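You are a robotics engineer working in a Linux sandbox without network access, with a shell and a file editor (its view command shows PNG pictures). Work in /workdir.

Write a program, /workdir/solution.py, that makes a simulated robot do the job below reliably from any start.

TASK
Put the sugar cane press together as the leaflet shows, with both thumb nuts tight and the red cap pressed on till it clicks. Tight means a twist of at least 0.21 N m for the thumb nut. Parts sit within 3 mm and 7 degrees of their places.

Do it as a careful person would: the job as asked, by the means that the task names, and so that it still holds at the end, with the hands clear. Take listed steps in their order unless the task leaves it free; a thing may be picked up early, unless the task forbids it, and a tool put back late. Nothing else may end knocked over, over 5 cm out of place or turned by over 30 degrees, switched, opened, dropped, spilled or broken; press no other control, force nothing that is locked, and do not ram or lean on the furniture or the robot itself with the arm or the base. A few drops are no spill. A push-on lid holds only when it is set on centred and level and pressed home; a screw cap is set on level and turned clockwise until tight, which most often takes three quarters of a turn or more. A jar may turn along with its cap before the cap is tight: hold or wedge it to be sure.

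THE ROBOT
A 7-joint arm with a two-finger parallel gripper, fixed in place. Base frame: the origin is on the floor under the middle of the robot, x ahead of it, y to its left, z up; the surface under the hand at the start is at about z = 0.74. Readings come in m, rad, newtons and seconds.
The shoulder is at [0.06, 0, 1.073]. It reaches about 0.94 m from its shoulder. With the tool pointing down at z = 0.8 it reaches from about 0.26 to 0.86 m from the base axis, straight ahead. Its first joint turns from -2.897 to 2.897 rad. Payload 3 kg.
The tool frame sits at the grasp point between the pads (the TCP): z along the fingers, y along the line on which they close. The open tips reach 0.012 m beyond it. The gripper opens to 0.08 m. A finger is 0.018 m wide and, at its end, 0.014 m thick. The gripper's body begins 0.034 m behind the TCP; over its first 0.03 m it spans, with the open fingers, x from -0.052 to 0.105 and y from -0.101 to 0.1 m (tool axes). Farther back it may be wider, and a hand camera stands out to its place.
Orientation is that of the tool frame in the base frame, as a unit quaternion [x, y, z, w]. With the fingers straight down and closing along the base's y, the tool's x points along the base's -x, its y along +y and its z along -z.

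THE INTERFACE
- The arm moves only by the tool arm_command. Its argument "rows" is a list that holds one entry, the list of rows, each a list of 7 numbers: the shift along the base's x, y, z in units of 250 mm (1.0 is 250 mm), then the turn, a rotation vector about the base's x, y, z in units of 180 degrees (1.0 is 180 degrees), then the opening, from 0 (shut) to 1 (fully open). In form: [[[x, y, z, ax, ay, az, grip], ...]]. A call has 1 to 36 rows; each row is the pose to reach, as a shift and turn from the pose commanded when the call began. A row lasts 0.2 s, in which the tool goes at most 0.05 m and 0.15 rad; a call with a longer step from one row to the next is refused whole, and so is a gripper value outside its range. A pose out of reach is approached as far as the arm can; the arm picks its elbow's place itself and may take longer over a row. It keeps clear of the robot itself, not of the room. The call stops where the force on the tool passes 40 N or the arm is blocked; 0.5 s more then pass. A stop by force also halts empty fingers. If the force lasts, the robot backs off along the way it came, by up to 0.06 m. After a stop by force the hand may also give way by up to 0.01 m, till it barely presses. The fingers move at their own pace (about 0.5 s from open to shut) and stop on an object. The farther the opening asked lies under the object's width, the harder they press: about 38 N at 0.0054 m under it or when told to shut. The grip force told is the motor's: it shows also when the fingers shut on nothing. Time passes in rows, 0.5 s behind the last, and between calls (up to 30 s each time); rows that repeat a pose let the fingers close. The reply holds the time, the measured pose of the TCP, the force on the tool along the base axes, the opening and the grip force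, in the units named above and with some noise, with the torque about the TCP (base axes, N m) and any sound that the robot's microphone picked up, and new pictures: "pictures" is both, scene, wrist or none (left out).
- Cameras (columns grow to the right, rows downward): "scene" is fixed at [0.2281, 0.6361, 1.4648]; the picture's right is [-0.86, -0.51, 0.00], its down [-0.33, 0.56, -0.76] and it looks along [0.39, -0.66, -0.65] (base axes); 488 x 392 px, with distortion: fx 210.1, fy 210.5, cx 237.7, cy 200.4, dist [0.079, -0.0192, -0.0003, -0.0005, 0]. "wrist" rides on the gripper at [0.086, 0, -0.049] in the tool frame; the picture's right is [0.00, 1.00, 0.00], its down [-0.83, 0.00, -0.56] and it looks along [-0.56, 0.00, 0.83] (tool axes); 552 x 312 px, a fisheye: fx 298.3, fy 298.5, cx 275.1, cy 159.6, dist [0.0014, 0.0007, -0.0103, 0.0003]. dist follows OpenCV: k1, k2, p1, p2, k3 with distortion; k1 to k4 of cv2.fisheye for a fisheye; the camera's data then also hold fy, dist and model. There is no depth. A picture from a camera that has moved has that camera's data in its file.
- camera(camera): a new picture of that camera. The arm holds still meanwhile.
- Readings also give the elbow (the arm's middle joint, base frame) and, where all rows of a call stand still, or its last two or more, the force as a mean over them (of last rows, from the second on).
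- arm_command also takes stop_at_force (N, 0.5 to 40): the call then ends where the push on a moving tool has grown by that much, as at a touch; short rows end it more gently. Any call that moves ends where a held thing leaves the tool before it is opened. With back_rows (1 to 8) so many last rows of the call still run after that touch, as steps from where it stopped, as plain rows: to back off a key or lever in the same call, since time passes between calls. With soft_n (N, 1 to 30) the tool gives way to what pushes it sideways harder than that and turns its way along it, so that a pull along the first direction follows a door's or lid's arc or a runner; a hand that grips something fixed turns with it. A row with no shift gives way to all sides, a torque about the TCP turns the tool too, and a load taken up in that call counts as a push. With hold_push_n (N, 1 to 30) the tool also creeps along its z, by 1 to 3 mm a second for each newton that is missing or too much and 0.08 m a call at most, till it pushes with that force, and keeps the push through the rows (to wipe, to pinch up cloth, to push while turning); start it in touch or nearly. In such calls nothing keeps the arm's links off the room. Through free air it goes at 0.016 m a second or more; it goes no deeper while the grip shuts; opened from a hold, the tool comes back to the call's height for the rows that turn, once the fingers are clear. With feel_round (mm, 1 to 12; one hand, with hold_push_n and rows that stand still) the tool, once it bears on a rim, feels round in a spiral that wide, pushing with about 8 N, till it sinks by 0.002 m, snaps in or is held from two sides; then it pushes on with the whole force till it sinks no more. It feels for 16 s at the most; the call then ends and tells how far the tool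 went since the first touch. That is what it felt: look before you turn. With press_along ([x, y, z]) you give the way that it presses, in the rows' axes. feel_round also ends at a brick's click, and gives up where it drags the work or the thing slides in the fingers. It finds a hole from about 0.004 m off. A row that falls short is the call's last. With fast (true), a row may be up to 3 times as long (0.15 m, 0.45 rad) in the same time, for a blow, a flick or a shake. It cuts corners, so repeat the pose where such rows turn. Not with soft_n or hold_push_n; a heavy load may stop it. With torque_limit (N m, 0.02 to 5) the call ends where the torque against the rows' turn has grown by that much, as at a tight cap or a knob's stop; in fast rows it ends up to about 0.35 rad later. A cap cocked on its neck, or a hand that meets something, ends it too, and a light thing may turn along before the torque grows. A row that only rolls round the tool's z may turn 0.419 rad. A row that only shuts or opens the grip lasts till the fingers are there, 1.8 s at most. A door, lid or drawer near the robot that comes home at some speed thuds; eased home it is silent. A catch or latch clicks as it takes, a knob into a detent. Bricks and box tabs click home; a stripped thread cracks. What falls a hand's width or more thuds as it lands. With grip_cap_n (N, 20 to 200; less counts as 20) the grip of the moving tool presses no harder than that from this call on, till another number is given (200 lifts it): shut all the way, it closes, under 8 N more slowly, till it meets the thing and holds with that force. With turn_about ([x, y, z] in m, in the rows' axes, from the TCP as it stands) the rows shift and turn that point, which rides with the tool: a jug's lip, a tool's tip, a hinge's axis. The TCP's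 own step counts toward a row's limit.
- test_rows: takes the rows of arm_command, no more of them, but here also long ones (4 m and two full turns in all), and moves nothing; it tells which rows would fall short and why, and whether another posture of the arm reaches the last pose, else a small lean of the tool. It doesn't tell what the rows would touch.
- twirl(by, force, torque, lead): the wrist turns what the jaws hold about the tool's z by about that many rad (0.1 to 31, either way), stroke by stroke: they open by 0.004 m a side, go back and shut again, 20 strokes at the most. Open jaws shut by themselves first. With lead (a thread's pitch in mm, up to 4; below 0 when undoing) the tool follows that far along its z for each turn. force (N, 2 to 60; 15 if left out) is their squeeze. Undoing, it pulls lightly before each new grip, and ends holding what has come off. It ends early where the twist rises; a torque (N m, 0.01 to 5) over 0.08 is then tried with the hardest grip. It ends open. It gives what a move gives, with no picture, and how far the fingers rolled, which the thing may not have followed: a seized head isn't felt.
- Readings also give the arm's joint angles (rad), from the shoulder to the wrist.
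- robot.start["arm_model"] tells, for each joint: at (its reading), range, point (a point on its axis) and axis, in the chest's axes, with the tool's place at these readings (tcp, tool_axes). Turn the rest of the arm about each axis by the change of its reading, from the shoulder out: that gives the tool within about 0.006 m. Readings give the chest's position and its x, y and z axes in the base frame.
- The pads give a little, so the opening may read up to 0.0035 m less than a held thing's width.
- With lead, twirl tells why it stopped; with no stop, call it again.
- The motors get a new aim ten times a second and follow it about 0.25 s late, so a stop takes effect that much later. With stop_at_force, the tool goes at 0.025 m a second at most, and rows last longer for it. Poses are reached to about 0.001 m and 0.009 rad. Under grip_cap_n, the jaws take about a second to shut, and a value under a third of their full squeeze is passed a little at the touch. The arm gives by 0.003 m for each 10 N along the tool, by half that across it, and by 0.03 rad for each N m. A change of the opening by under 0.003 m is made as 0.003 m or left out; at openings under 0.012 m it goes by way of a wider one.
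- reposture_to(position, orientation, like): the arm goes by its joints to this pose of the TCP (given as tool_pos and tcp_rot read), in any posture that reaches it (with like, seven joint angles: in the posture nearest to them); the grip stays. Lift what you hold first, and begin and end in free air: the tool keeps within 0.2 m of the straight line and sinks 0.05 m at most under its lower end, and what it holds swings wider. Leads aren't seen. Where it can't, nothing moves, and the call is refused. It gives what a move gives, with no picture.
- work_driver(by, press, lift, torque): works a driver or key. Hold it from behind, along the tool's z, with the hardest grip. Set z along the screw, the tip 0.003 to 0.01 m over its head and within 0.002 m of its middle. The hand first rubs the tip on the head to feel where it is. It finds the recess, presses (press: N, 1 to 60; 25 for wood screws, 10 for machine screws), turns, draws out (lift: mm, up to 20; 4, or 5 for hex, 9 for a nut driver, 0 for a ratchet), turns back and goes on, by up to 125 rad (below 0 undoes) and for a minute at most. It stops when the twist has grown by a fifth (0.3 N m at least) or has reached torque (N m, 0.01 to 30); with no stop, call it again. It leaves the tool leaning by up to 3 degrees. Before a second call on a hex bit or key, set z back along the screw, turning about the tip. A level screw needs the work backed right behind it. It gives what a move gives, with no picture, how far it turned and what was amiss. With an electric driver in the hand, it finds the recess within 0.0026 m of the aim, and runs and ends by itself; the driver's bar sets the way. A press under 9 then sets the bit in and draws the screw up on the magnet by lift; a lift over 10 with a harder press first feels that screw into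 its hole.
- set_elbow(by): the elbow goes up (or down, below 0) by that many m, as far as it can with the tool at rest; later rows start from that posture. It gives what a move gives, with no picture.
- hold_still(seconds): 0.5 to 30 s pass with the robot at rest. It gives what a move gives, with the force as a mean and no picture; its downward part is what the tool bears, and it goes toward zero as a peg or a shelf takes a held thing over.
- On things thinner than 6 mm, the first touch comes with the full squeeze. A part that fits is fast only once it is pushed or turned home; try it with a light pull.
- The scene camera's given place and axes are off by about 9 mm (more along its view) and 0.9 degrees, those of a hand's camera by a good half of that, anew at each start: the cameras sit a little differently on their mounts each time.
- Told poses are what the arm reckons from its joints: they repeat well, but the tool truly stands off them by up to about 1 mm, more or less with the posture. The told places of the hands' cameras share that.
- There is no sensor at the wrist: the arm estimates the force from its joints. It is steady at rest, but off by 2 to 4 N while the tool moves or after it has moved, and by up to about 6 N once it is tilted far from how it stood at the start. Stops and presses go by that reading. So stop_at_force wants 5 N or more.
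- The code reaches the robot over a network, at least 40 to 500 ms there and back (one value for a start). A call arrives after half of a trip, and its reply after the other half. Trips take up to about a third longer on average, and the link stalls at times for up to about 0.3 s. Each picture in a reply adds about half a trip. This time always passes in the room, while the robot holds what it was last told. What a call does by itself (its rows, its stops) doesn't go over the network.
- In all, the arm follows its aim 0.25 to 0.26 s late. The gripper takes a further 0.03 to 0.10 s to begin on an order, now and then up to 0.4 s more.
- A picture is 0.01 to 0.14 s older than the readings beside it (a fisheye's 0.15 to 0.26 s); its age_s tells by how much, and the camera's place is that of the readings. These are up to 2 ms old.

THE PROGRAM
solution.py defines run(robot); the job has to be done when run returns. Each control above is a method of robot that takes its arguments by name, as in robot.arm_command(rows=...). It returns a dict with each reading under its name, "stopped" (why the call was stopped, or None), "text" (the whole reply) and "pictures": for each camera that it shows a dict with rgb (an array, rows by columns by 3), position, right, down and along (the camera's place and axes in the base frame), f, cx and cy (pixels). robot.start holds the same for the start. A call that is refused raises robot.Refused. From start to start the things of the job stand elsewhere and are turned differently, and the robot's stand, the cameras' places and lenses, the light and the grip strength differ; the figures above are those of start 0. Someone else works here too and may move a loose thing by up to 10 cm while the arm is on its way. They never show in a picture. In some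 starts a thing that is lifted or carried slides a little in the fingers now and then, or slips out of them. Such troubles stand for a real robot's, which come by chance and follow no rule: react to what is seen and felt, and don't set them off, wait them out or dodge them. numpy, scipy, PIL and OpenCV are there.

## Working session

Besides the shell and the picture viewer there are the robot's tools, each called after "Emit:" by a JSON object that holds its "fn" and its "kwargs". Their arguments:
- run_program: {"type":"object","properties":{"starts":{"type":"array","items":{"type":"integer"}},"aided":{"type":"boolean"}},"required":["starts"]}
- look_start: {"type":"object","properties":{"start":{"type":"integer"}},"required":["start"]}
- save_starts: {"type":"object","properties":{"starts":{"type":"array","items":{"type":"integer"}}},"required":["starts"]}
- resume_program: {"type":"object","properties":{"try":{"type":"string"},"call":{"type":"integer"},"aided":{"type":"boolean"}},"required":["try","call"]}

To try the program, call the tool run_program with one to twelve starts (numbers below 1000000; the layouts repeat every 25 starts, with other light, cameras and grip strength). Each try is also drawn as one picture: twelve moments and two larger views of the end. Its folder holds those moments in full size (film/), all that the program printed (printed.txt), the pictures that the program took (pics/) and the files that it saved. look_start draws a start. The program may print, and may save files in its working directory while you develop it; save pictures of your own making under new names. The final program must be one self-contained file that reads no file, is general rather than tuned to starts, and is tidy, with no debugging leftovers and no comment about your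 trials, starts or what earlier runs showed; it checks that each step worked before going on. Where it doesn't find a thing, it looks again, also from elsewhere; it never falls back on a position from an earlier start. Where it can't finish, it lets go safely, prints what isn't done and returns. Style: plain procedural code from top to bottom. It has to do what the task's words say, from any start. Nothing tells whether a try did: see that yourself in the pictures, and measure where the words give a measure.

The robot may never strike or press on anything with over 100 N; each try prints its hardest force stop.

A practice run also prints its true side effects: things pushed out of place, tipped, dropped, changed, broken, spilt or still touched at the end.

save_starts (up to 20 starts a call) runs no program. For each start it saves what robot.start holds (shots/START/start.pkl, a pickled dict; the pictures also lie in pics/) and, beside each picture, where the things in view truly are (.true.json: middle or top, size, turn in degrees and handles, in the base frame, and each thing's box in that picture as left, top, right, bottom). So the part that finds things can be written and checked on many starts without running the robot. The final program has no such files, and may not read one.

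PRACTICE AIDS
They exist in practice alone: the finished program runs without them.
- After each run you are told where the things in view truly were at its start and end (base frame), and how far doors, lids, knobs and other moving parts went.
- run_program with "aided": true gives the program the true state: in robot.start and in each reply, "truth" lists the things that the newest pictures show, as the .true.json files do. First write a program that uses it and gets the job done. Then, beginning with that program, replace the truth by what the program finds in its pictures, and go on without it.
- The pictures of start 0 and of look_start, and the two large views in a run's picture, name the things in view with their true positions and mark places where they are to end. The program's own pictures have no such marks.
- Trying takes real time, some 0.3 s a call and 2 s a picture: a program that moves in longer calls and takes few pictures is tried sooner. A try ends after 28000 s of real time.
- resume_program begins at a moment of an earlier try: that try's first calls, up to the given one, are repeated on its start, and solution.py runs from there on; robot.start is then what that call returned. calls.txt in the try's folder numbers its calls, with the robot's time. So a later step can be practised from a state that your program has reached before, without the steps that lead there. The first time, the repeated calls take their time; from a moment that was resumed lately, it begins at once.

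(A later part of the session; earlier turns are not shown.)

```bash
cd /workdir && cat src/h_build.py; cat t20.py; cat ed.py; cat build.sh dev.sh
```

```text
# ---------------------------------------------------------------- the steps of the leaflet
# Each: the part, its seat in the base's frame (x, z, turn), and the height where it first meets the press.

STEPS = [
    ("bush", -SOCKET_X, 17, 0, RIM), ("bush", SOCKET_X, 17, 0, RIM),
    ("short roller", -SOCKET_X, 22, 0, 38), ("drive roller", SOCKET_X, 22, 15, 38),
    ("sleeve", -STUD_X, 30, 0, 134), ("sleeve", STUD_X, 30, 0, 134),
    ("plate", 0, 102, 0, 164),
    ("nut", -STUD_X, 121, 0, 134), ("nut", STUD_X, 121, 0, 134),
    ("gear", -SOCKET_X, 116, 0, 138), ("gear", SOCKET_X, 116, 15, 164),
    ("crank", SOCKET_X, 139.5, -75, 164),
    ("cap", SOCKET_X, 155, 0, 164),
]
NUT_HOME = 114 * MM
DEPTH_SLACK = 4.5 * MM


def height_of(thing):
    return (state["tool"] @ thing["in hand"])[2, 3] - TABLE


def tool_over(thing, seat, height):
    return state["base"]["pose"] @ shifted(seat, UP * (height - seat[2, 3])) @ inverse(thing["in hand"])


def aim(thing, seat, entry):
    """Brings the held part just over its seat, with both measured anew."""
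    travel(tool_over(thing, seat, entry + 0.02))
    view = look()
    measure_held(view)
    if not measure_base([view]):
        side, heading = state["tool"][:3, 1] * np.sign(state["tool"][:2, 1] @ -state["tool"][:2, 3]), heading_of(state["tool"])
        if not any(measure_base([look_at(middle_of(state["base"]) + by * side, heading, 0.26)]) for by in (0.09, -0.09)):
            raise Trouble("the base is not where it was", middle_of(state["base"]))
        travel(tool_over(thing, seat, entry + 0.02))
        measure_held(look())
    settle(tool_over(thing, seat, entry + 0.005))


def lower(thing, height, force=8):
    """Lowers the held part till it touches; tells whether it has touched."""
    stopped = glide([shifted(state["tool"], UP * (height - height_of(thing)))], step=0.01, stop_at_force=force)
    if not holds(thing):
        raise Trouble(f"the {thing['kind']} has left the fingers")
    return bool(stopped)


def insert(thing, seat, entry):
    """Lowers the held part into its seat, feeling for the way in where it does not go at once."""
    floor = seat[2, 3] - DEPTH_SLACK - 3 * MM
    for feels in (0, 2, 2):
        aim(thing, seat, entry)
        for feel in range(feels + 1):
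            if feel:
                send([state["tool"]] * 3, hold_push_n=8, feel_round=4, press_along=[0, 0, -1])
            if not lower(thing, floor):
                raise Trouble(f"the {thing['kind']} meets no seat", middle_of(state["base"]))
            if height_of(thing) < seat[2, 3] + DEPTH_SLACK:
                return
        move(shifted(state["tool"], UP * (entry + 0.02 - height_of(thing))), step=0.01)
    raise Trouble(f"the {thing['kind']} does not go in")


def screw_down(seat):
    """Runs the nut down its stud till the twist rises, then gives it a last, firmer turn."""
    def twirl(height, by, torque):
        state["grip"] = GRIPS["nut"][0]["width"] * MM + 2 * MARGIN
        goal = hand_at(carry(state["base"]["pose"], (seat[0, 3], 0, height)), heading_of(state["tool"]))
        move(shifted(goal, UP * max(0, state["tool"][2, 3] - goal[2, 3])))
        settle(goal)
        reply = note(state["robot"].twirl(by=by, force=30, torque=torque, lead=1.25))
        if state["width"] < 0.03:
            raise Trouble("the nut has left the stud")
        return "twist" in (reply["stopped"] or ""), reply["fingers rolled"]

    for _ in range(12):
        if twirl(135.5 * MM, 9.0, 0.26)[0]:
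            twirl(134 * MM, 1.2, 0.4)
            tight, rolled = twirl(134 * MM, 2.0, 0.26)
            if tight and rolled < 1.0:
                return
    raise Trouble("the nut does not come tight")


def press_cap(thing, seat):
    for force in (15, 22, 30):
        if not state["clicked"]:
            lower(thing, seat[2, 3] - 0.01, force)
    if not state["clicked"]:
        raise Trouble("the cap does not click")


def fitted(number):
    return next((thing for thing in state["things"] if thing.get("step") == number), None)


def turn_spindle(roller, turn):
    """Turns a fitted roller till its square stands as the leaflet shows."""
    for _ in range(3):
        top = carry(roller["pose"], (0, 0, 0.11))
        state["grip"] = OPEN
        roller["views"] = [look_at(top, azimuth(top) + side * DEG, 0.12) for side in (-20, 40)]
        find_square(roller, roller["views"], neighbours(roller))
        off = wrap(yaw_of(state["base"]["pose"]) + turn - yaw_of(roller["pose"]), np.pi / 2)
        roller["seat"] = inverse(state["base"]["pose"]) @ roller["pose"]
        plan = best_plan(roller, ways_to_take(roller, [0], 1), lambda hand: [(0, roller["pose"] @ pose_of(yaw=off))])
        if abs(off) < 3.5 * DEG or not plan:
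            return
        grasp(roller, *plan[:2])
        move(plan[2] @ inverse(roller["in hand"]))
        roller["seat"] = inverse(state["base"]["pose"]) @ plan[2]
        let_go(roller, plan[2])


def check_press(thing):
    """A look at the part just fitted and at those fitted before."""
    state["grip"] = OPEN
    view = look_at(middle_of(thing), heading_of(state["tool"]), 0.22)
    measure_base([view])
    for other in state["things"]:
        if "step" in other and not in_place(other, [view]):
            raise Trouble(f"the {other['kind']} does not show in its seat", middle_of(other))


def look_in_seat(number):
    """A part that is nowhere on the bench may be in its seat after all."""
    kind, x, z, turn, _ = STEPS[number]
    seat = pose_of(x * MM, 0, NUT_HOME if kind == "nut" else z * MM, turn * DEG)
    thing = {"kind": kind, "seat": seat, "step": number, "pose": state["base"]["pose"] @ seat}
    point = middle_of(thing)
    if not in_place(thing, [look_at(point, azimuth(point) + side * DEG, 0.2) for side in (-50, 40, 130)], SURE):
        raise Trouble(f"no {kind} is in sight")
    state["things"].append(thing)


def do_step(number):
    kind, x, z, turn, entry = STEPS[number]
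    loose = [thing for thing in state["things"] if thing["kind"] == kind and "seat" not in thing]
    if not loose:
        return look_in_seat(number)
    if kind == "gear":
        turn_spindle(fitted(2 + (x > 0)), turn * DEG)
    thing = min(loose, key=lambda thing: np.hypot(*thing["pose"][:2, 3]))
    seat = fetch(thing, pose_of(x * MM, 0, z * MM, turn * DEG))
    state["clicked"] = False
    insert(thing, seat, entry * MM)
    if kind == "cap":
        press_cap(thing, seat)
    if kind == "nut":
        set_grip(state["width"] + 2 * MARGIN)
        state["held"] = None
        screw_down(seat)
        seat[2, 3] = NUT_HOME
    thing.update(seat=seat, step=number)
    let_go(thing, state["base"]["pose"] @ seat)
    check_press(thing)


# ---------------------------------------------------------------- the job

def rise(height):
    glide([within_reach(shifted(state["tool"], UP * max(0.0, TABLE + height - state["tool"][2, 3])))], step=0.015)


def unwind():
    """Brings the arm back to its usual posture, stretched out, if its joints have wound round."""
    angle = azimuth(state["tool"][:3, 3] - state["shoulder"])
    *starts, goal = [hand_at(carry(pose_of(*state["shoulder"], angle), (reach, 0, 0.01)), angle) for reach in (0.42, 0.55, 0.7)]
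    for start in starts:
        if np.abs(state["joints"][[2, 4]]).max() > 1.5:
            travel(start)
            with suppress(state["robot"].Refused):
                note(state["robot"].reposture_to(position=goal[:3, 3].tolist(), like=[angle, 0.5, 0, 1.4, 0, 1.3, 0],
                                                 orientation=Rotation.from_matrix(goal[:3, :3]).as_quat().tolist()))


def free_hand():
    """Leaves the hand empty and clear; a part that is still held goes on a free spot."""
    thing = state["held"] if state["held"] and "seat" not in state["held"] else None
    if thing and holds(thing):
        rise(0.19 + state["tool"][2, 3] - TABLE - height_of(thing))
        unwind()
        thing["pose"] = state["tool"] @ thing["in hand"]
        for tilt in tilts_for(thing):
            plan = plan_setting_down(thing, [(0, inverse(thing["in hand"]), thing["grip"])], tilt)
            if plan:
                return set_down(thing, plan[2])
    if thing:
        forget(thing)
    state["held"] = None
    set_grip(state["width"] + MARGIN)
    rise(0.24)
    unwind()


def recover(trouble):
    point = trouble.args[1] if len(trouble.args) > 1 else state["tool"][:3, 3]
    free_hand()
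    look_again(search(point))


def begin(robot):
    start = robot.start
    state.clear()
    state.update({"robot": robot, "grip": OPEN, "held": None, "things": [], "mount": np.zeros(6), "clicked": False,
                  "shoulder": np.array(start["chest position"]) + start["arm_model"]["point"][0],
                  "mid roll": np.mean(start["arm_model"]["range"][6])})
    note(start)
    state["camera"] = inverse(state["tool"]) @ camera_told(start["pictures"]["wrist"])


def steps_left():
    return [number for number in range(len(STEPS)) if not fitted(number)]


def run(robot):
    begin(robot)
    trouble, setbacks = None, [0] * len(STEPS)
    while (steps_left() or trouble) and max(setbacks) < 6:
        try:
            if "base" not in state:
                first_survey()
            elif trouble:
                recover(trouble)
            trouble = None
            if steps_left():
                unwind()
                do_step(steps_left()[0])
        except (Trouble, robot.Refused) as error:
            print("Setback:", error.args[0])
            trouble = error
            setbacks[min(steps_left(), default=-1)] += 1
    try:
        free_hand()
    except (Trouble, robot.Refused) as error:
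        print("Setback while letting go:", error.args[0])
    left = [STEPS[number][0] for number in steps_left()]
    print("Not done: " + ", ".join(left) if left else "The press is together.")
from off import *
run,n=sys.argv[1],int(sys.argv[2])
L=logs(run);l=[x for x in L if x['n']==n][0];enter(l);state['bench']=L[0]['bench']
t=min((t for t in state['things'] if t['kind']==l['kind']),key=lambda t:gap(t['pose'],l['pose']))
W=ways_to_take(t);print(len(W),[(round(w[0],1),round(tilt_of(t['pose']@w[1])[1]/DEG),round(heading_of(t['pose']@w[1])/DEG)) for w in W[:12]])
print([np.round(x,2) for x in free_spots(t,None)])
f=s.best_plan
def bp(thing,ways,places_for,will_do=lambda p:True):
    c=[]
    def wd(p): r=will_do(p);c.append(int(bool(r)));return r
    t0=time.time();r=f(thing,ways,places_for,wd);print('best_plan',len(ways),bool(r),c,round(time.time()-t0));return r
s.best_plan=bp
for tilt in tilts_for(t): print(tilt,bool(plan_setting_down(t,W,tilt)))
def sub(p,*pairs):
    p=p if '.' in p else __import__('glob').glob(f'/workdir/src/{p}_*.py')[0];s=open(p).read()
    for a,b in pairs:
        assert a in s,(p,a);s=s.replace(a,b)
    open(p,'w').write(s)
def cut(p,a,b,new):
    p=p if '.' in p else __import__('glob').glob(f'/workdir/src/{p}_*.py')[0];s=open(p).read();i=s.index(a);j=s.index(b,i+1) if b else len(s);open(p,'w').write(s[:i]+new+s[j:])
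#!/bin/sh
cd /workdir; cat src/[a-z]_*.py > solution.py
#!/bin/sh
cd /workdir; cat src/[a-z]_*.py > clean.py; cat clean.py dbg.py ${1:-exp.py} > solution.py; python3 -c "import solution"
```

```bash
cd /workdir && cat src/b_shapes.py src/c_views.py
```

```text
# ---------------------------------------------------------------- shapes (millimetres)
# A solid is (x, y, half x, half y, bottom, top); a half y of 0 makes it round.
# An edge is an array of points with their directions. Each part stands on its origin.

def ring(radius, z, x=0.0):
    a = np.linspace(0, 2 * np.pi, int(np.clip(radius * 4, 20, 60)), endpoint=False)
    return np.c_[x + radius * np.cos(a), radius * np.sin(a), z + 0 * a, -np.sin(a), np.cos(a), 0 * a]


def line(a, b, step=3.0):
    a, b = np.array(a, float), np.array(b, float)
    length = np.linalg.norm(b - a)
    count = max(2, int(length / step))
    along = (np.arange(count)[:, None] + 1) / (count + 1)
    return np.c_[a + (b - a) * along, np.tile((b - a) / length, (count, 1))]


def frame(half_x, half_y, z, step=3.0):
    corners = [(half_x, half_y, z), (-half_x, half_y, z), (-half_x, -half_y, z), (half_x, -half_y, z)]
    return np.vstack([line(corners[i - 1], corners[i], step) for i in range(4)])


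def posts(half_x, half_y, bottom, top, step=2.0):
    return np.vstack([line((i * half_x, j * half_y, bottom), (i * half_x, j * half_y, top), step)
                      for i in (-1, 1) for j in (-1, 1)])


def teeth(z):
    flanks = [line((20.5, side * 2.7, z), (27.3, side * 1.5, z), 1.3) for side in (-1, 1)]
    flanks = np.vstack(flanks + [line((27.5, -1.2, z), (27.5, 1.2, z))])
    turns = [pose_of(yaw=30 * k * DEG) for k in range(12)]
    return np.vstack([np.c_[carry(t, flanks[:, :3]), carry(t, flanks[:, 3:])] for t in turns])


def skin_of(solids):
    """Points all over the solids' sides and tops."""
    points = []
    for x, y, half_x, half_y, bottom, top in solids:
        step = 6 if half_x < 150 else 15
        rim = frame(half_x, half_y, 0, step)[:, :3] if half_y else ring(half_x, 0)[:, :3]
        points += [rim + (x, y, z) for z in np.linspace(top, bottom, int((top - bottom) / step) + 2)]
        points += [rim * scale + (x, y, top) for scale in (0.3, 0.65)]
    return np.vstack(points)


def shape(solids, edges=(), outlined=()):
    """Outlined lists the round solids whose sides give edges to fit."""
    solids = np.array([solid for solid in solids if solid[5] > solid[4]], float)
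    x, y, half_x, half_y, bottom, top = solids.T
    half_y = np.where(half_y > 0, half_y, half_x)
    boxes = np.c_[x - half_x, y - half_y, bottom, x + half_x, y + half_y, top] * MM
    middle = np.average(boxes[:, :3] + boxes[:, 3:], axis=0, weights=half_x * half_y * (top - bottom)) / 2
    return {"solids": solids * MM, "outlined": solids[list(outlined)] * MM, "skin": skin_of(solids) * MM,
            "edges": np.vstack([np.zeros((0, 6)), *edges]) * [MM, MM, MM, 1, 1, 1],
            "boxes": boxes, "middle": middle}


def square_spindle(top):
    return [posts(4, 4, 95, top - 1), frame(4, 4, top, 0.8)]


def roller_shape(square_top, top):
    solids = [(0, 0, 5.5, 0, 0, 17), (0, 0, 22.2, 0, 17, 77), (0, 0, 6, 0, 77, 94),
              (0, 0, 4, 4, 94, square_top), (0, 0, 3.6, 0, square_top, top)]
    edges = [ring(22.2, z) for z in (17, 23, 71, 77)] + [ring(21.1, 77), ring(6, 94), ring(5.5, 0)]
    return shape(solids, edges + square_spindle(square_top), (0, 1, 4) if top > square_top else (0, 1))


SOCKET_X, STUD_X = 24, 80
RIM = 26
SHAPES = {
    "base": shape(
        [(0, 0, 104.4, 59.4, 0, 14), (0, 57.2, 104.4, 2.2, 0, RIM), (0, -57.2, 104.4, 2.2, 0, RIM), (0, -74, 16, 14, 0, RIM)]
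        + [solid for side in (-1, 1) for solid in (
            (side * 102.2, 0, 2.2, 59.4, 0, RIM), (side * SOCKET_X, 0, 16, 0, 0, RIM),
            (side * STUD_X, 0, 11, 0, 0, 30), (side * STUD_X, 0, 4, 0, 0, 134))],
        [edge[(np.abs(edge[:, 0]) > 19) | (edge[:, 1] > 0)]
         for edge in (frame(104.4, 59.4, RIM, 4), frame(100.1, 55.1, RIM, 4))]
        + [ring(radius, z, side * x) for side in (-1, 1)
           for radius, z, x in ((16.1, RIM, SOCKET_X), (9.3, RIM, SOCKET_X), (11.1, 30, STUD_X))]),
    "bush": shape([(0, 0, 9, 0, 0, 9), (0, 0, 14, 0, 9, 21)],
                  [ring(14, 21), ring(14, 9), ring(7.3, 21), ring(8.5, 0), ring(5.8, 0)], [1]),
    "short roller": roller_shape(116, 116),
    "drive roller": roller_shape(130, 142),
    "sleeve": shape([(0, 0, 11, 0, 0, 72)], [ring(radius, z) for radius in (11, 5.5) for z in (0, 72)], [0]),
    "plate": shape([(0, 0, 97, 20, 0, 12)],
                   [frame(97, 20, 12), frame(97, 20, 0)]
                   + [ring(radius, 12, side * x) for side in (-1, 1)
                      for radius, x in ((6.4, SOCKET_X), (4.8, STUD_X))]),
    "nut": shape([(0, 0, 9, 0, 0, 5), (0, 0, 14.3, 0, 5, 15)],
                 [ring(14, 15), ring(4.1, 15), ring(14.3, 5), ring(9, 0), ring(4.1, 0)], [1]),
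    "gear": shape([(0, 0, 27, 0, 0, 12), (0, 0, 12, 0, 12, 24)],
                  [teeth(12), teeth(0), ring(12, 24), frame(4.4, 4.4, 24, 0.8), frame(4.4, 4.4, 0, 0.8)], [1]),
    "crank": shape([(0, 0, 12, 0, 0, 14), (45, 0, 45, 8, 0, 7), (84, 0, 8, 0, 7, 25), (84, 0, 10.5, 0, 25, 61)],
                   [ring(12, 14), ring(12, 0), frame(4.4, 4.4, 14, 0.8), ring(8, 7, 84)]
                   + [line((13, y, z), (78, y, z)) for y in (-8, 8) for z in (0, 7)], [0]),
    "cap": shape([(0, 0, 10.8, 0, 0, 16)], [ring(10.8, 0), ring(10.3, 16.2), ring(4, 0)], [0]),
    "holder": shape([(0, 0, 75, 40, 0, 26)],
                    [frame(75, 40, 26), frame(75, 40, 0)] + [ring(6, 26, x) for x in (-40, 40)]),
    "leaflet": shape([(0, 6.5 * k, 212, 89 - 6.5 * k, 19 * k - 17, 19 * k + 2) for k in range(14)],
                     [line((-212, -89, 3), (212, -89, 3), 6)]
                     + [line((x, -89, 3), (x, 86, 264), 6) for x in (-212, 212)]),
}
SQUARES = {kind: shape(SHAPES[kind]["solids"] / MM, edges) for kind, edges in (
    ("short roller", square_spindle(116)), ("drive roller", square_spindle(130)), ("gear", [frame(4.4, 4.4, 24, 0.5)]))}
FINGER = shape([(0, 7, 9.5, 7, -8, 12), (0, 13, 11, 13, -42, -8)])


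def blocked(solids, points, eye, shrink):
    """Which of the points the solids hide from the eye, all in the solids' frame."""
    way = eye - points + 1e-12
    hidden = np.zeros(len(points), bool)
    for x, y, half_x, half_y, bottom, top in solids:
        offset = points - (x, y, (bottom + top) / 2)
        half = np.array([half_x, half_y or half_x, (top - bottom) / 2]) - shrink
        a, b = (-half - offset) / way, (half - offset) / way
        enter, leave = np.minimum(a, b).max(1), np.maximum(a, b).min(1)
        if not half_y:
            square = (way[:, :2] ** 2).sum(1)
            middle = -(way[:, :2] * offset[:, :2]).sum(1) / square
            spread = middle ** 2 - ((offset[:, :2] ** 2).sum(1) - half[0] ** 2) / square
            root = np.sqrt(np.maximum(spread, 0))
            enter, leave = np.maximum(enter, middle - root), np.minimum(leave, middle + root)
        hidden |= (leave > np.maximum(enter, 0)) & (enter < 1) & (half[2] > 0)
    return hidden


def edges_seen(form, pose, eye, others):
    """The shape's edges, in its own frame, that the eye sees past it and the other things."""
    local = carry(inverse(pose), eye)
    edges = [form["edges"]]
    for x, y, radius, _, bottom, top in form["outlined"]:
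        to_eye = local[:2] - (x, y)
        spread = np.arccos(min(1.0, radius / np.linalg.norm(to_eye)))
        for angle in azimuth(to_eye) + np.array([-spread, spread]):
            foot = (x + radius * np.cos(angle), y + radius * np.sin(angle))
            edges.append(line((*foot, bottom), (*foot, top), 2 * MM))
    edges = np.vstack(edges)
    edges = edges[~blocked(form["solids"], edges[:, :3], local, 0.35 * MM)]
    for other, where in others:
        back = inverse(where)
        edges = edges[~blocked(other["solids"], carry(back @ pose, edges[:, :3]), carry(back, eye), -0.7 * MM)]
    return edges



def points_of(thing):
    return carry(thing["pose"], SHAPES[thing["kind"]]["skin"])


def middle_of(thing):
    return carry(thing["pose"], SHAPES[thing["kind"]]["middle"])


def upright(thing):
    return thing["pose"][2, 2] > 0.98


def lean_of(pose):
    """How many degrees a thing in this pose is tipped over."""
    return np.arccos(np.clip(pose[2, 2], -1, 1)) / DEG


def tipped(thing):
    return abs(thing["pose"][2, 2]) < 0.98


def end_for_end(thing):
    middle = SHAPES[thing["kind"]]["middle"]
    return thing["pose"] @ pose_of(*middle) @ turned((0, np.pi, 0)) @ pose_of(*-middle)


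def resting(kind, tilt, place):
    """The pose of a thing that rests at the place, tipped over by that many degrees."""
    if not tilt:
        return place
    pose = turned((0, tilt * DEG, 0)) @ pose_of(*-SHAPES[kind]["middle"])
    return place @ shifted(pose, -UP * carry(pose, SHAPES[kind]["skin"])[:, 2].min())


def inside(thing, points, shrink):
    """Which of the points lie that deep in the thing."""
    local, found = carry(inverse(thing["pose"]), points), np.zeros(len(points), bool)
    for x, y, half_x, half_y, bottom, top in SHAPES[thing["kind"]]["solids"]:
        off = np.abs(local - (x, y, (bottom + top) / 2))
        side = np.minimum(half_x - off[:, 0], half_y - off[:, 1]) if half_y else half_x - np.hypot(*off[:, :2].T)
        found |= np.minimum(side, (top - bottom) / 2 - off[:, 2]) > shrink
    return found

# ---------------------------------------------------------------- pictures

def camera_told(picture):
    camera = np.eye(4)
    camera[:3] = np.array([picture[key] for key in ("right", "down", "along", "position")]).T
    camera[:3, :3] = Rotation.from_matrix(camera[:3, :3]).as_matrix()
    return camera


def mounted(view, mount):
    """The view with its camera placed by the tool's pose, which is told more finely than the camera's."""
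    camera = view["tool"] @ state["camera"] @ pose_of(*mount[:3]) @ turned(mount[3:])
    return {**view, "camera": camera, "back": inverse(camera)}


def view_from(picture, tool, width):
    fingers = [(FINGER, tool @ pose_of(yaw=turn) @ pose_of(y=width / 2)) for turn in (0, np.pi)]
    return mounted({"tool": tool, "fingers": fingers, "lens": np.array(picture["dist"]),
                    "focal": np.array([picture["f"], picture["fy"]]),
                    "centre": np.array([picture["cx"], picture["cy"]]),
                    "rgb": cv2.GaussianBlur(picture["rgb"].astype(np.float32), (0, 0), 0.7)}, state["mount"])


def project(view, points):
    local = carry(view["back"], points)
    radius = np.hypot(local[..., 0], local[..., 1]) + 1e-12
    angle = np.minimum(np.arctan2(radius, local[..., 2]), 1.3)
    bent = angle * np.polyval([*view["lens"][3::-1], 1], angle ** 2)
    return local[..., :2] * (bent / radius)[..., None] * view["focal"] + view["centre"]


def unproject(view, pixel, z):
    """The point at height z that shows at the pixel."""
    flat = (np.asarray(pixel) - view["centre"]) / view["focal"]
    bent = angle = np.linalg.norm(flat) + 1e-12
    for _ in range(5):
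        angle = bent / np.polyval([*view["lens"][3::-1], 1], angle ** 2)
    camera = view["camera"]
    ray = camera[:3, :3] @ np.r_[flat / bent * np.sin(angle), np.cos(angle)]
    return camera[:3, 3] + ray * (z - camera[2, 3]) / min(ray[2], -1e-3)


def distance_to(view, point):
    return np.linalg.norm(point - view["camera"][:3, 3])


def within(view, pixels, margin=3):
    size = np.array(view["rgb"].shape[1::-1])
    return ((pixels > margin) & (pixels < size - 1 - margin)).all(-1)


def sample(image, pixels, method=cv2.INTER_LINEAR):
    return cv2.remap(image, pixels.astype(np.float32), None, method, borderMode=cv2.BORDER_REPLICATE)


def match_edges(view, form, pose, reach, others=()):
    """Finds the picture's edge near each seen edge point, up to reach pixels across it."""
    edges = edges_seen(form, pose, view["camera"][:3, 3], [*view["fingers"], *others])
    pixels = project(view, carry(pose, edges[:, :3]))
    along = project(view, carry(pose, edges[:, :3] + 1e-4 * edges[:, 3:])) - pixels
    along /= np.linalg.norm(along, axis=1)[:, None] + 1e-12
    shown = within(view, pixels)
    points, pixels, along = edges[shown, :3], pixels[shown], along[shown]
    across = along[:, ::-1] * (1, -1)
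    if not len(points):
        return points, pixels, across, np.zeros(0)
    steps = np.arange(-reach - 1, reach + 1.01, 0.5)
    path = pixels[:, None] + steps[:, None] * across[:, None]
    profile = sum(sample(view["rgb"], path + k * along[:, None], cv2.INTER_CUBIC) for k in (-1, 0, 1)) / 3
    slope = np.linalg.norm(profile[:, 2:] - profile[:, :-2], axis=2)
    left, middle, right, steps = slope[:, :-2], slope[:, 1:-1], slope[:, 2:], steps[2:-2]
    peaks = np.sqrt(middle) * (middle >= left) * (middle >= right) * np.exp(-0.5 * (steps / reach) ** 2)
    best = np.arange(len(points)), peaks.argmax(1)
    left, middle, right = left[best], middle[best], right[best]
    offset = steps[best[1]] + 0.25 * (left - right) / np.minimum(left - 2 * middle + right, -1e-6)
    contrast = middle * 170 / (np.minimum(profile.mean((1, 2)), 130) + 40)
    weight = np.clip((contrast - 3) / 9, 0, 1) * (peaks[best] > 0)
    return points, pixels + np.clip(offset, -reach, reach)[:, None] * across, across, weight


def misses(view, match, pose):
    points, pixels, across, _ = match
    return ((project(view, carry(pose, points)) - pixels) * across).sum(1)


def edge_errors(views, matches, pose, reach):
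    """The edges' misses in pixels, damped so that stray edges count little."""
    miss = np.concatenate([misses(view, match, pose) for view, match in zip(views, matches)]) / (0.3 * reach)
    weight = np.concatenate([match[3] for match in matches])
    return 0.3 * reach * np.sign(miss) * np.sqrt(weight * np.log1p(miss ** 2))


def votes(form, pose, views, others):
    """For each seen edge point of the shape, how clearly the pictures show an edge in its place (0 to 1)."""
    matches = [match_edges(view, form, pose, 1.5, others) for view in views]
    return np.concatenate([match[3] * (np.abs(misses(view, match, pose)) < 0.8) for view, match in zip(views, matches)])


def agreement(form, pose, views, others):
    """The share of the shape's edges that the pictures show in their places."""
    agree = votes(form, pose, views, others)
    return agree.sum() / (len(agree) + 10)


def fit(form, pose, views, slack, reaches=(4, 2.5, 1.5, 1.5), others=(), pivot=np.eye(4)):
    """Refines a pose on the pictures' edges; returns it with its agreement.

    Slack tells how far the pose may be off along and about the axes of the pivot, which is
    given in the shape's frame; 0 holds an axis fixed.
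    """
    slack = np.array(slack, float)
    free = np.flatnonzero(slack)

    def moved(values):
        step = np.zeros(6)
        step[free] = values * slack[free]
        return pose @ pivot @ pose_of(*step[:3]) @ turned(step[3:]) @ inverse(pivot)

    values = np.zeros(len(free))
    for reach in reaches:
        matches = [match_edges(view, form, moved(values), reach, others) for view in views]
        values = least_squares(lambda x: np.r_[edge_errors(views, matches, moved(x), reach), x], values, max_nfev=4).x
    return moved(values), agreement(form, moved(values), views, others)


ON_TABLE = (10 * MM, 10 * MM, 0, 0, 0, 0.2)


# ---------------------------------------------------------------- the base and the camera's mount

def red_rings(view):
    """Pixels of the red patches that are about as large as the base's red socket."""
    red, green, blue = np.moveaxis(view["rgb"] + 4, -1, 0)
    mask = ((red / green > 1.5) & (red / green > 1.3 * green / blue)).astype(np.uint8)
    outlines, _ = cv2.findContours(mask, cv2.RETR_EXTERNAL, cv2.CHAIN_APPROX_NONE)
    found = []
    for outline in outlines:
        moments = cv2.moments(cv2.convexHull(outline))
        if moments["m00"] > 30:
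            pixel = np.array([moments["m10"], moments["m01"]]) / moments["m00"]
            distance = distance_to(view, unproject(view, pixel, TABLE + RIM * MM))
            width = np.sqrt(moments["m00"] * 4 / np.pi) * distance / view["focal"][0]
            if 24 * MM < width < 42 * MM and within(view, pixel, 18 * MM * view["focal"][0] / distance):
                found.append(pixel)
    return found


def spot_base(view):
    """The base's rough pose from one picture: a red socket in a green tray. Returns score, pose, pixel."""
    red, green, blue = np.moveaxis(view["rgb"] + 4, -1, 0)
    painted = ((green > 1.05 * red) & (green > 1.03 * blue)).astype(np.float32)
    inner, outer = [frame(105 + d, 60 + d, RIM - 5, 8)[:, :3] * MM for d in (-10, 14)]
    best = (0.0, None, None)
    for pixel in red_rings(view):
        socket = unproject(view, pixel, TABLE + (RIM - 2) * MM)
        for yaw in np.arange(0, 360, 3) * DEG:
            pose = pose_of(socket[0], socket[1], TABLE, yaw) @ pose_of(-SOCKET_X * MM)
            tray, bench = [project(view, carry(pose, points)) for points in (inner, outer)]
            score = (sample(painted, tray[None])[0] * within(view, tray)).mean() - sample(painted, bench[None]).mean()
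            if score > best[0]:
                best = (score, pose, pixel)
    return best


def calibrate(views):
    """Finds how the hand camera sits on its mount, and the base's pose; None without enough sightings."""
    sightings = [(view, *spot_base(view)) for view in views]
    sightings = [s for s in sightings if s[1] > 0.55]
    sightings = [s for s in sightings if gap(s[2], sightings[-1][2]) < 0.04]
    if len(sightings) < 4:
        return None
    views, newest = [s[0] for s in sightings], sightings[-1][2]
    usual = np.array([8 * MM] * 3 + [0.012] * 3)

    def socket_errors(x):
        socket = (x[6], x[7], TABLE + (RIM - 2) * MM)
        return np.concatenate([project(mounted(s[0], x[:6]), socket) - s[3] for s in sightings] + [x[:6] / usual])

    def base_errors(x):
        trial = [mounted(view, x[:6]) for view in views]
        return np.r_[edge_errors(trial, matches, pose_of(x[6], x[7], TABLE, x[8]), reach), x[:6] / usual]

    x = np.r_[np.zeros(6), carry(newest, (SOCKET_X * MM, 0, 0))[:2]]
    x = least_squares(socket_errors, x, x_scale=0.01, loss="soft_l1").x
    yaw = yaw_of(newest) + np.median([wrap(yaw_of(s[2]) - yaw_of(newest)) for s in sightings])
    base = pose_of(x[6], x[7], TABLE, yaw) @ pose_of(-SOCKET_X * MM)
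    base, _ = fit(SHAPES["base"], base, [mounted(view, x[:6]) for view in views], ON_TABLE, (5, 3, 2))
    x = np.r_[x[:6], base[:2, 3], yaw_of(base)]
    for reach in (3, 3, 3, 2, 2, 2, 1.5, 1.5):
        matches = [match_edges(mounted(view, x[:6]), SHAPES["base"], base, reach) for view in views]
        x = least_squares(base_errors, x, x_scale=0.01, max_nfev=10).x
        base = pose_of(x[6], x[7], TABLE, x[8])
    state["mount"] = x[:6]
    return base
```

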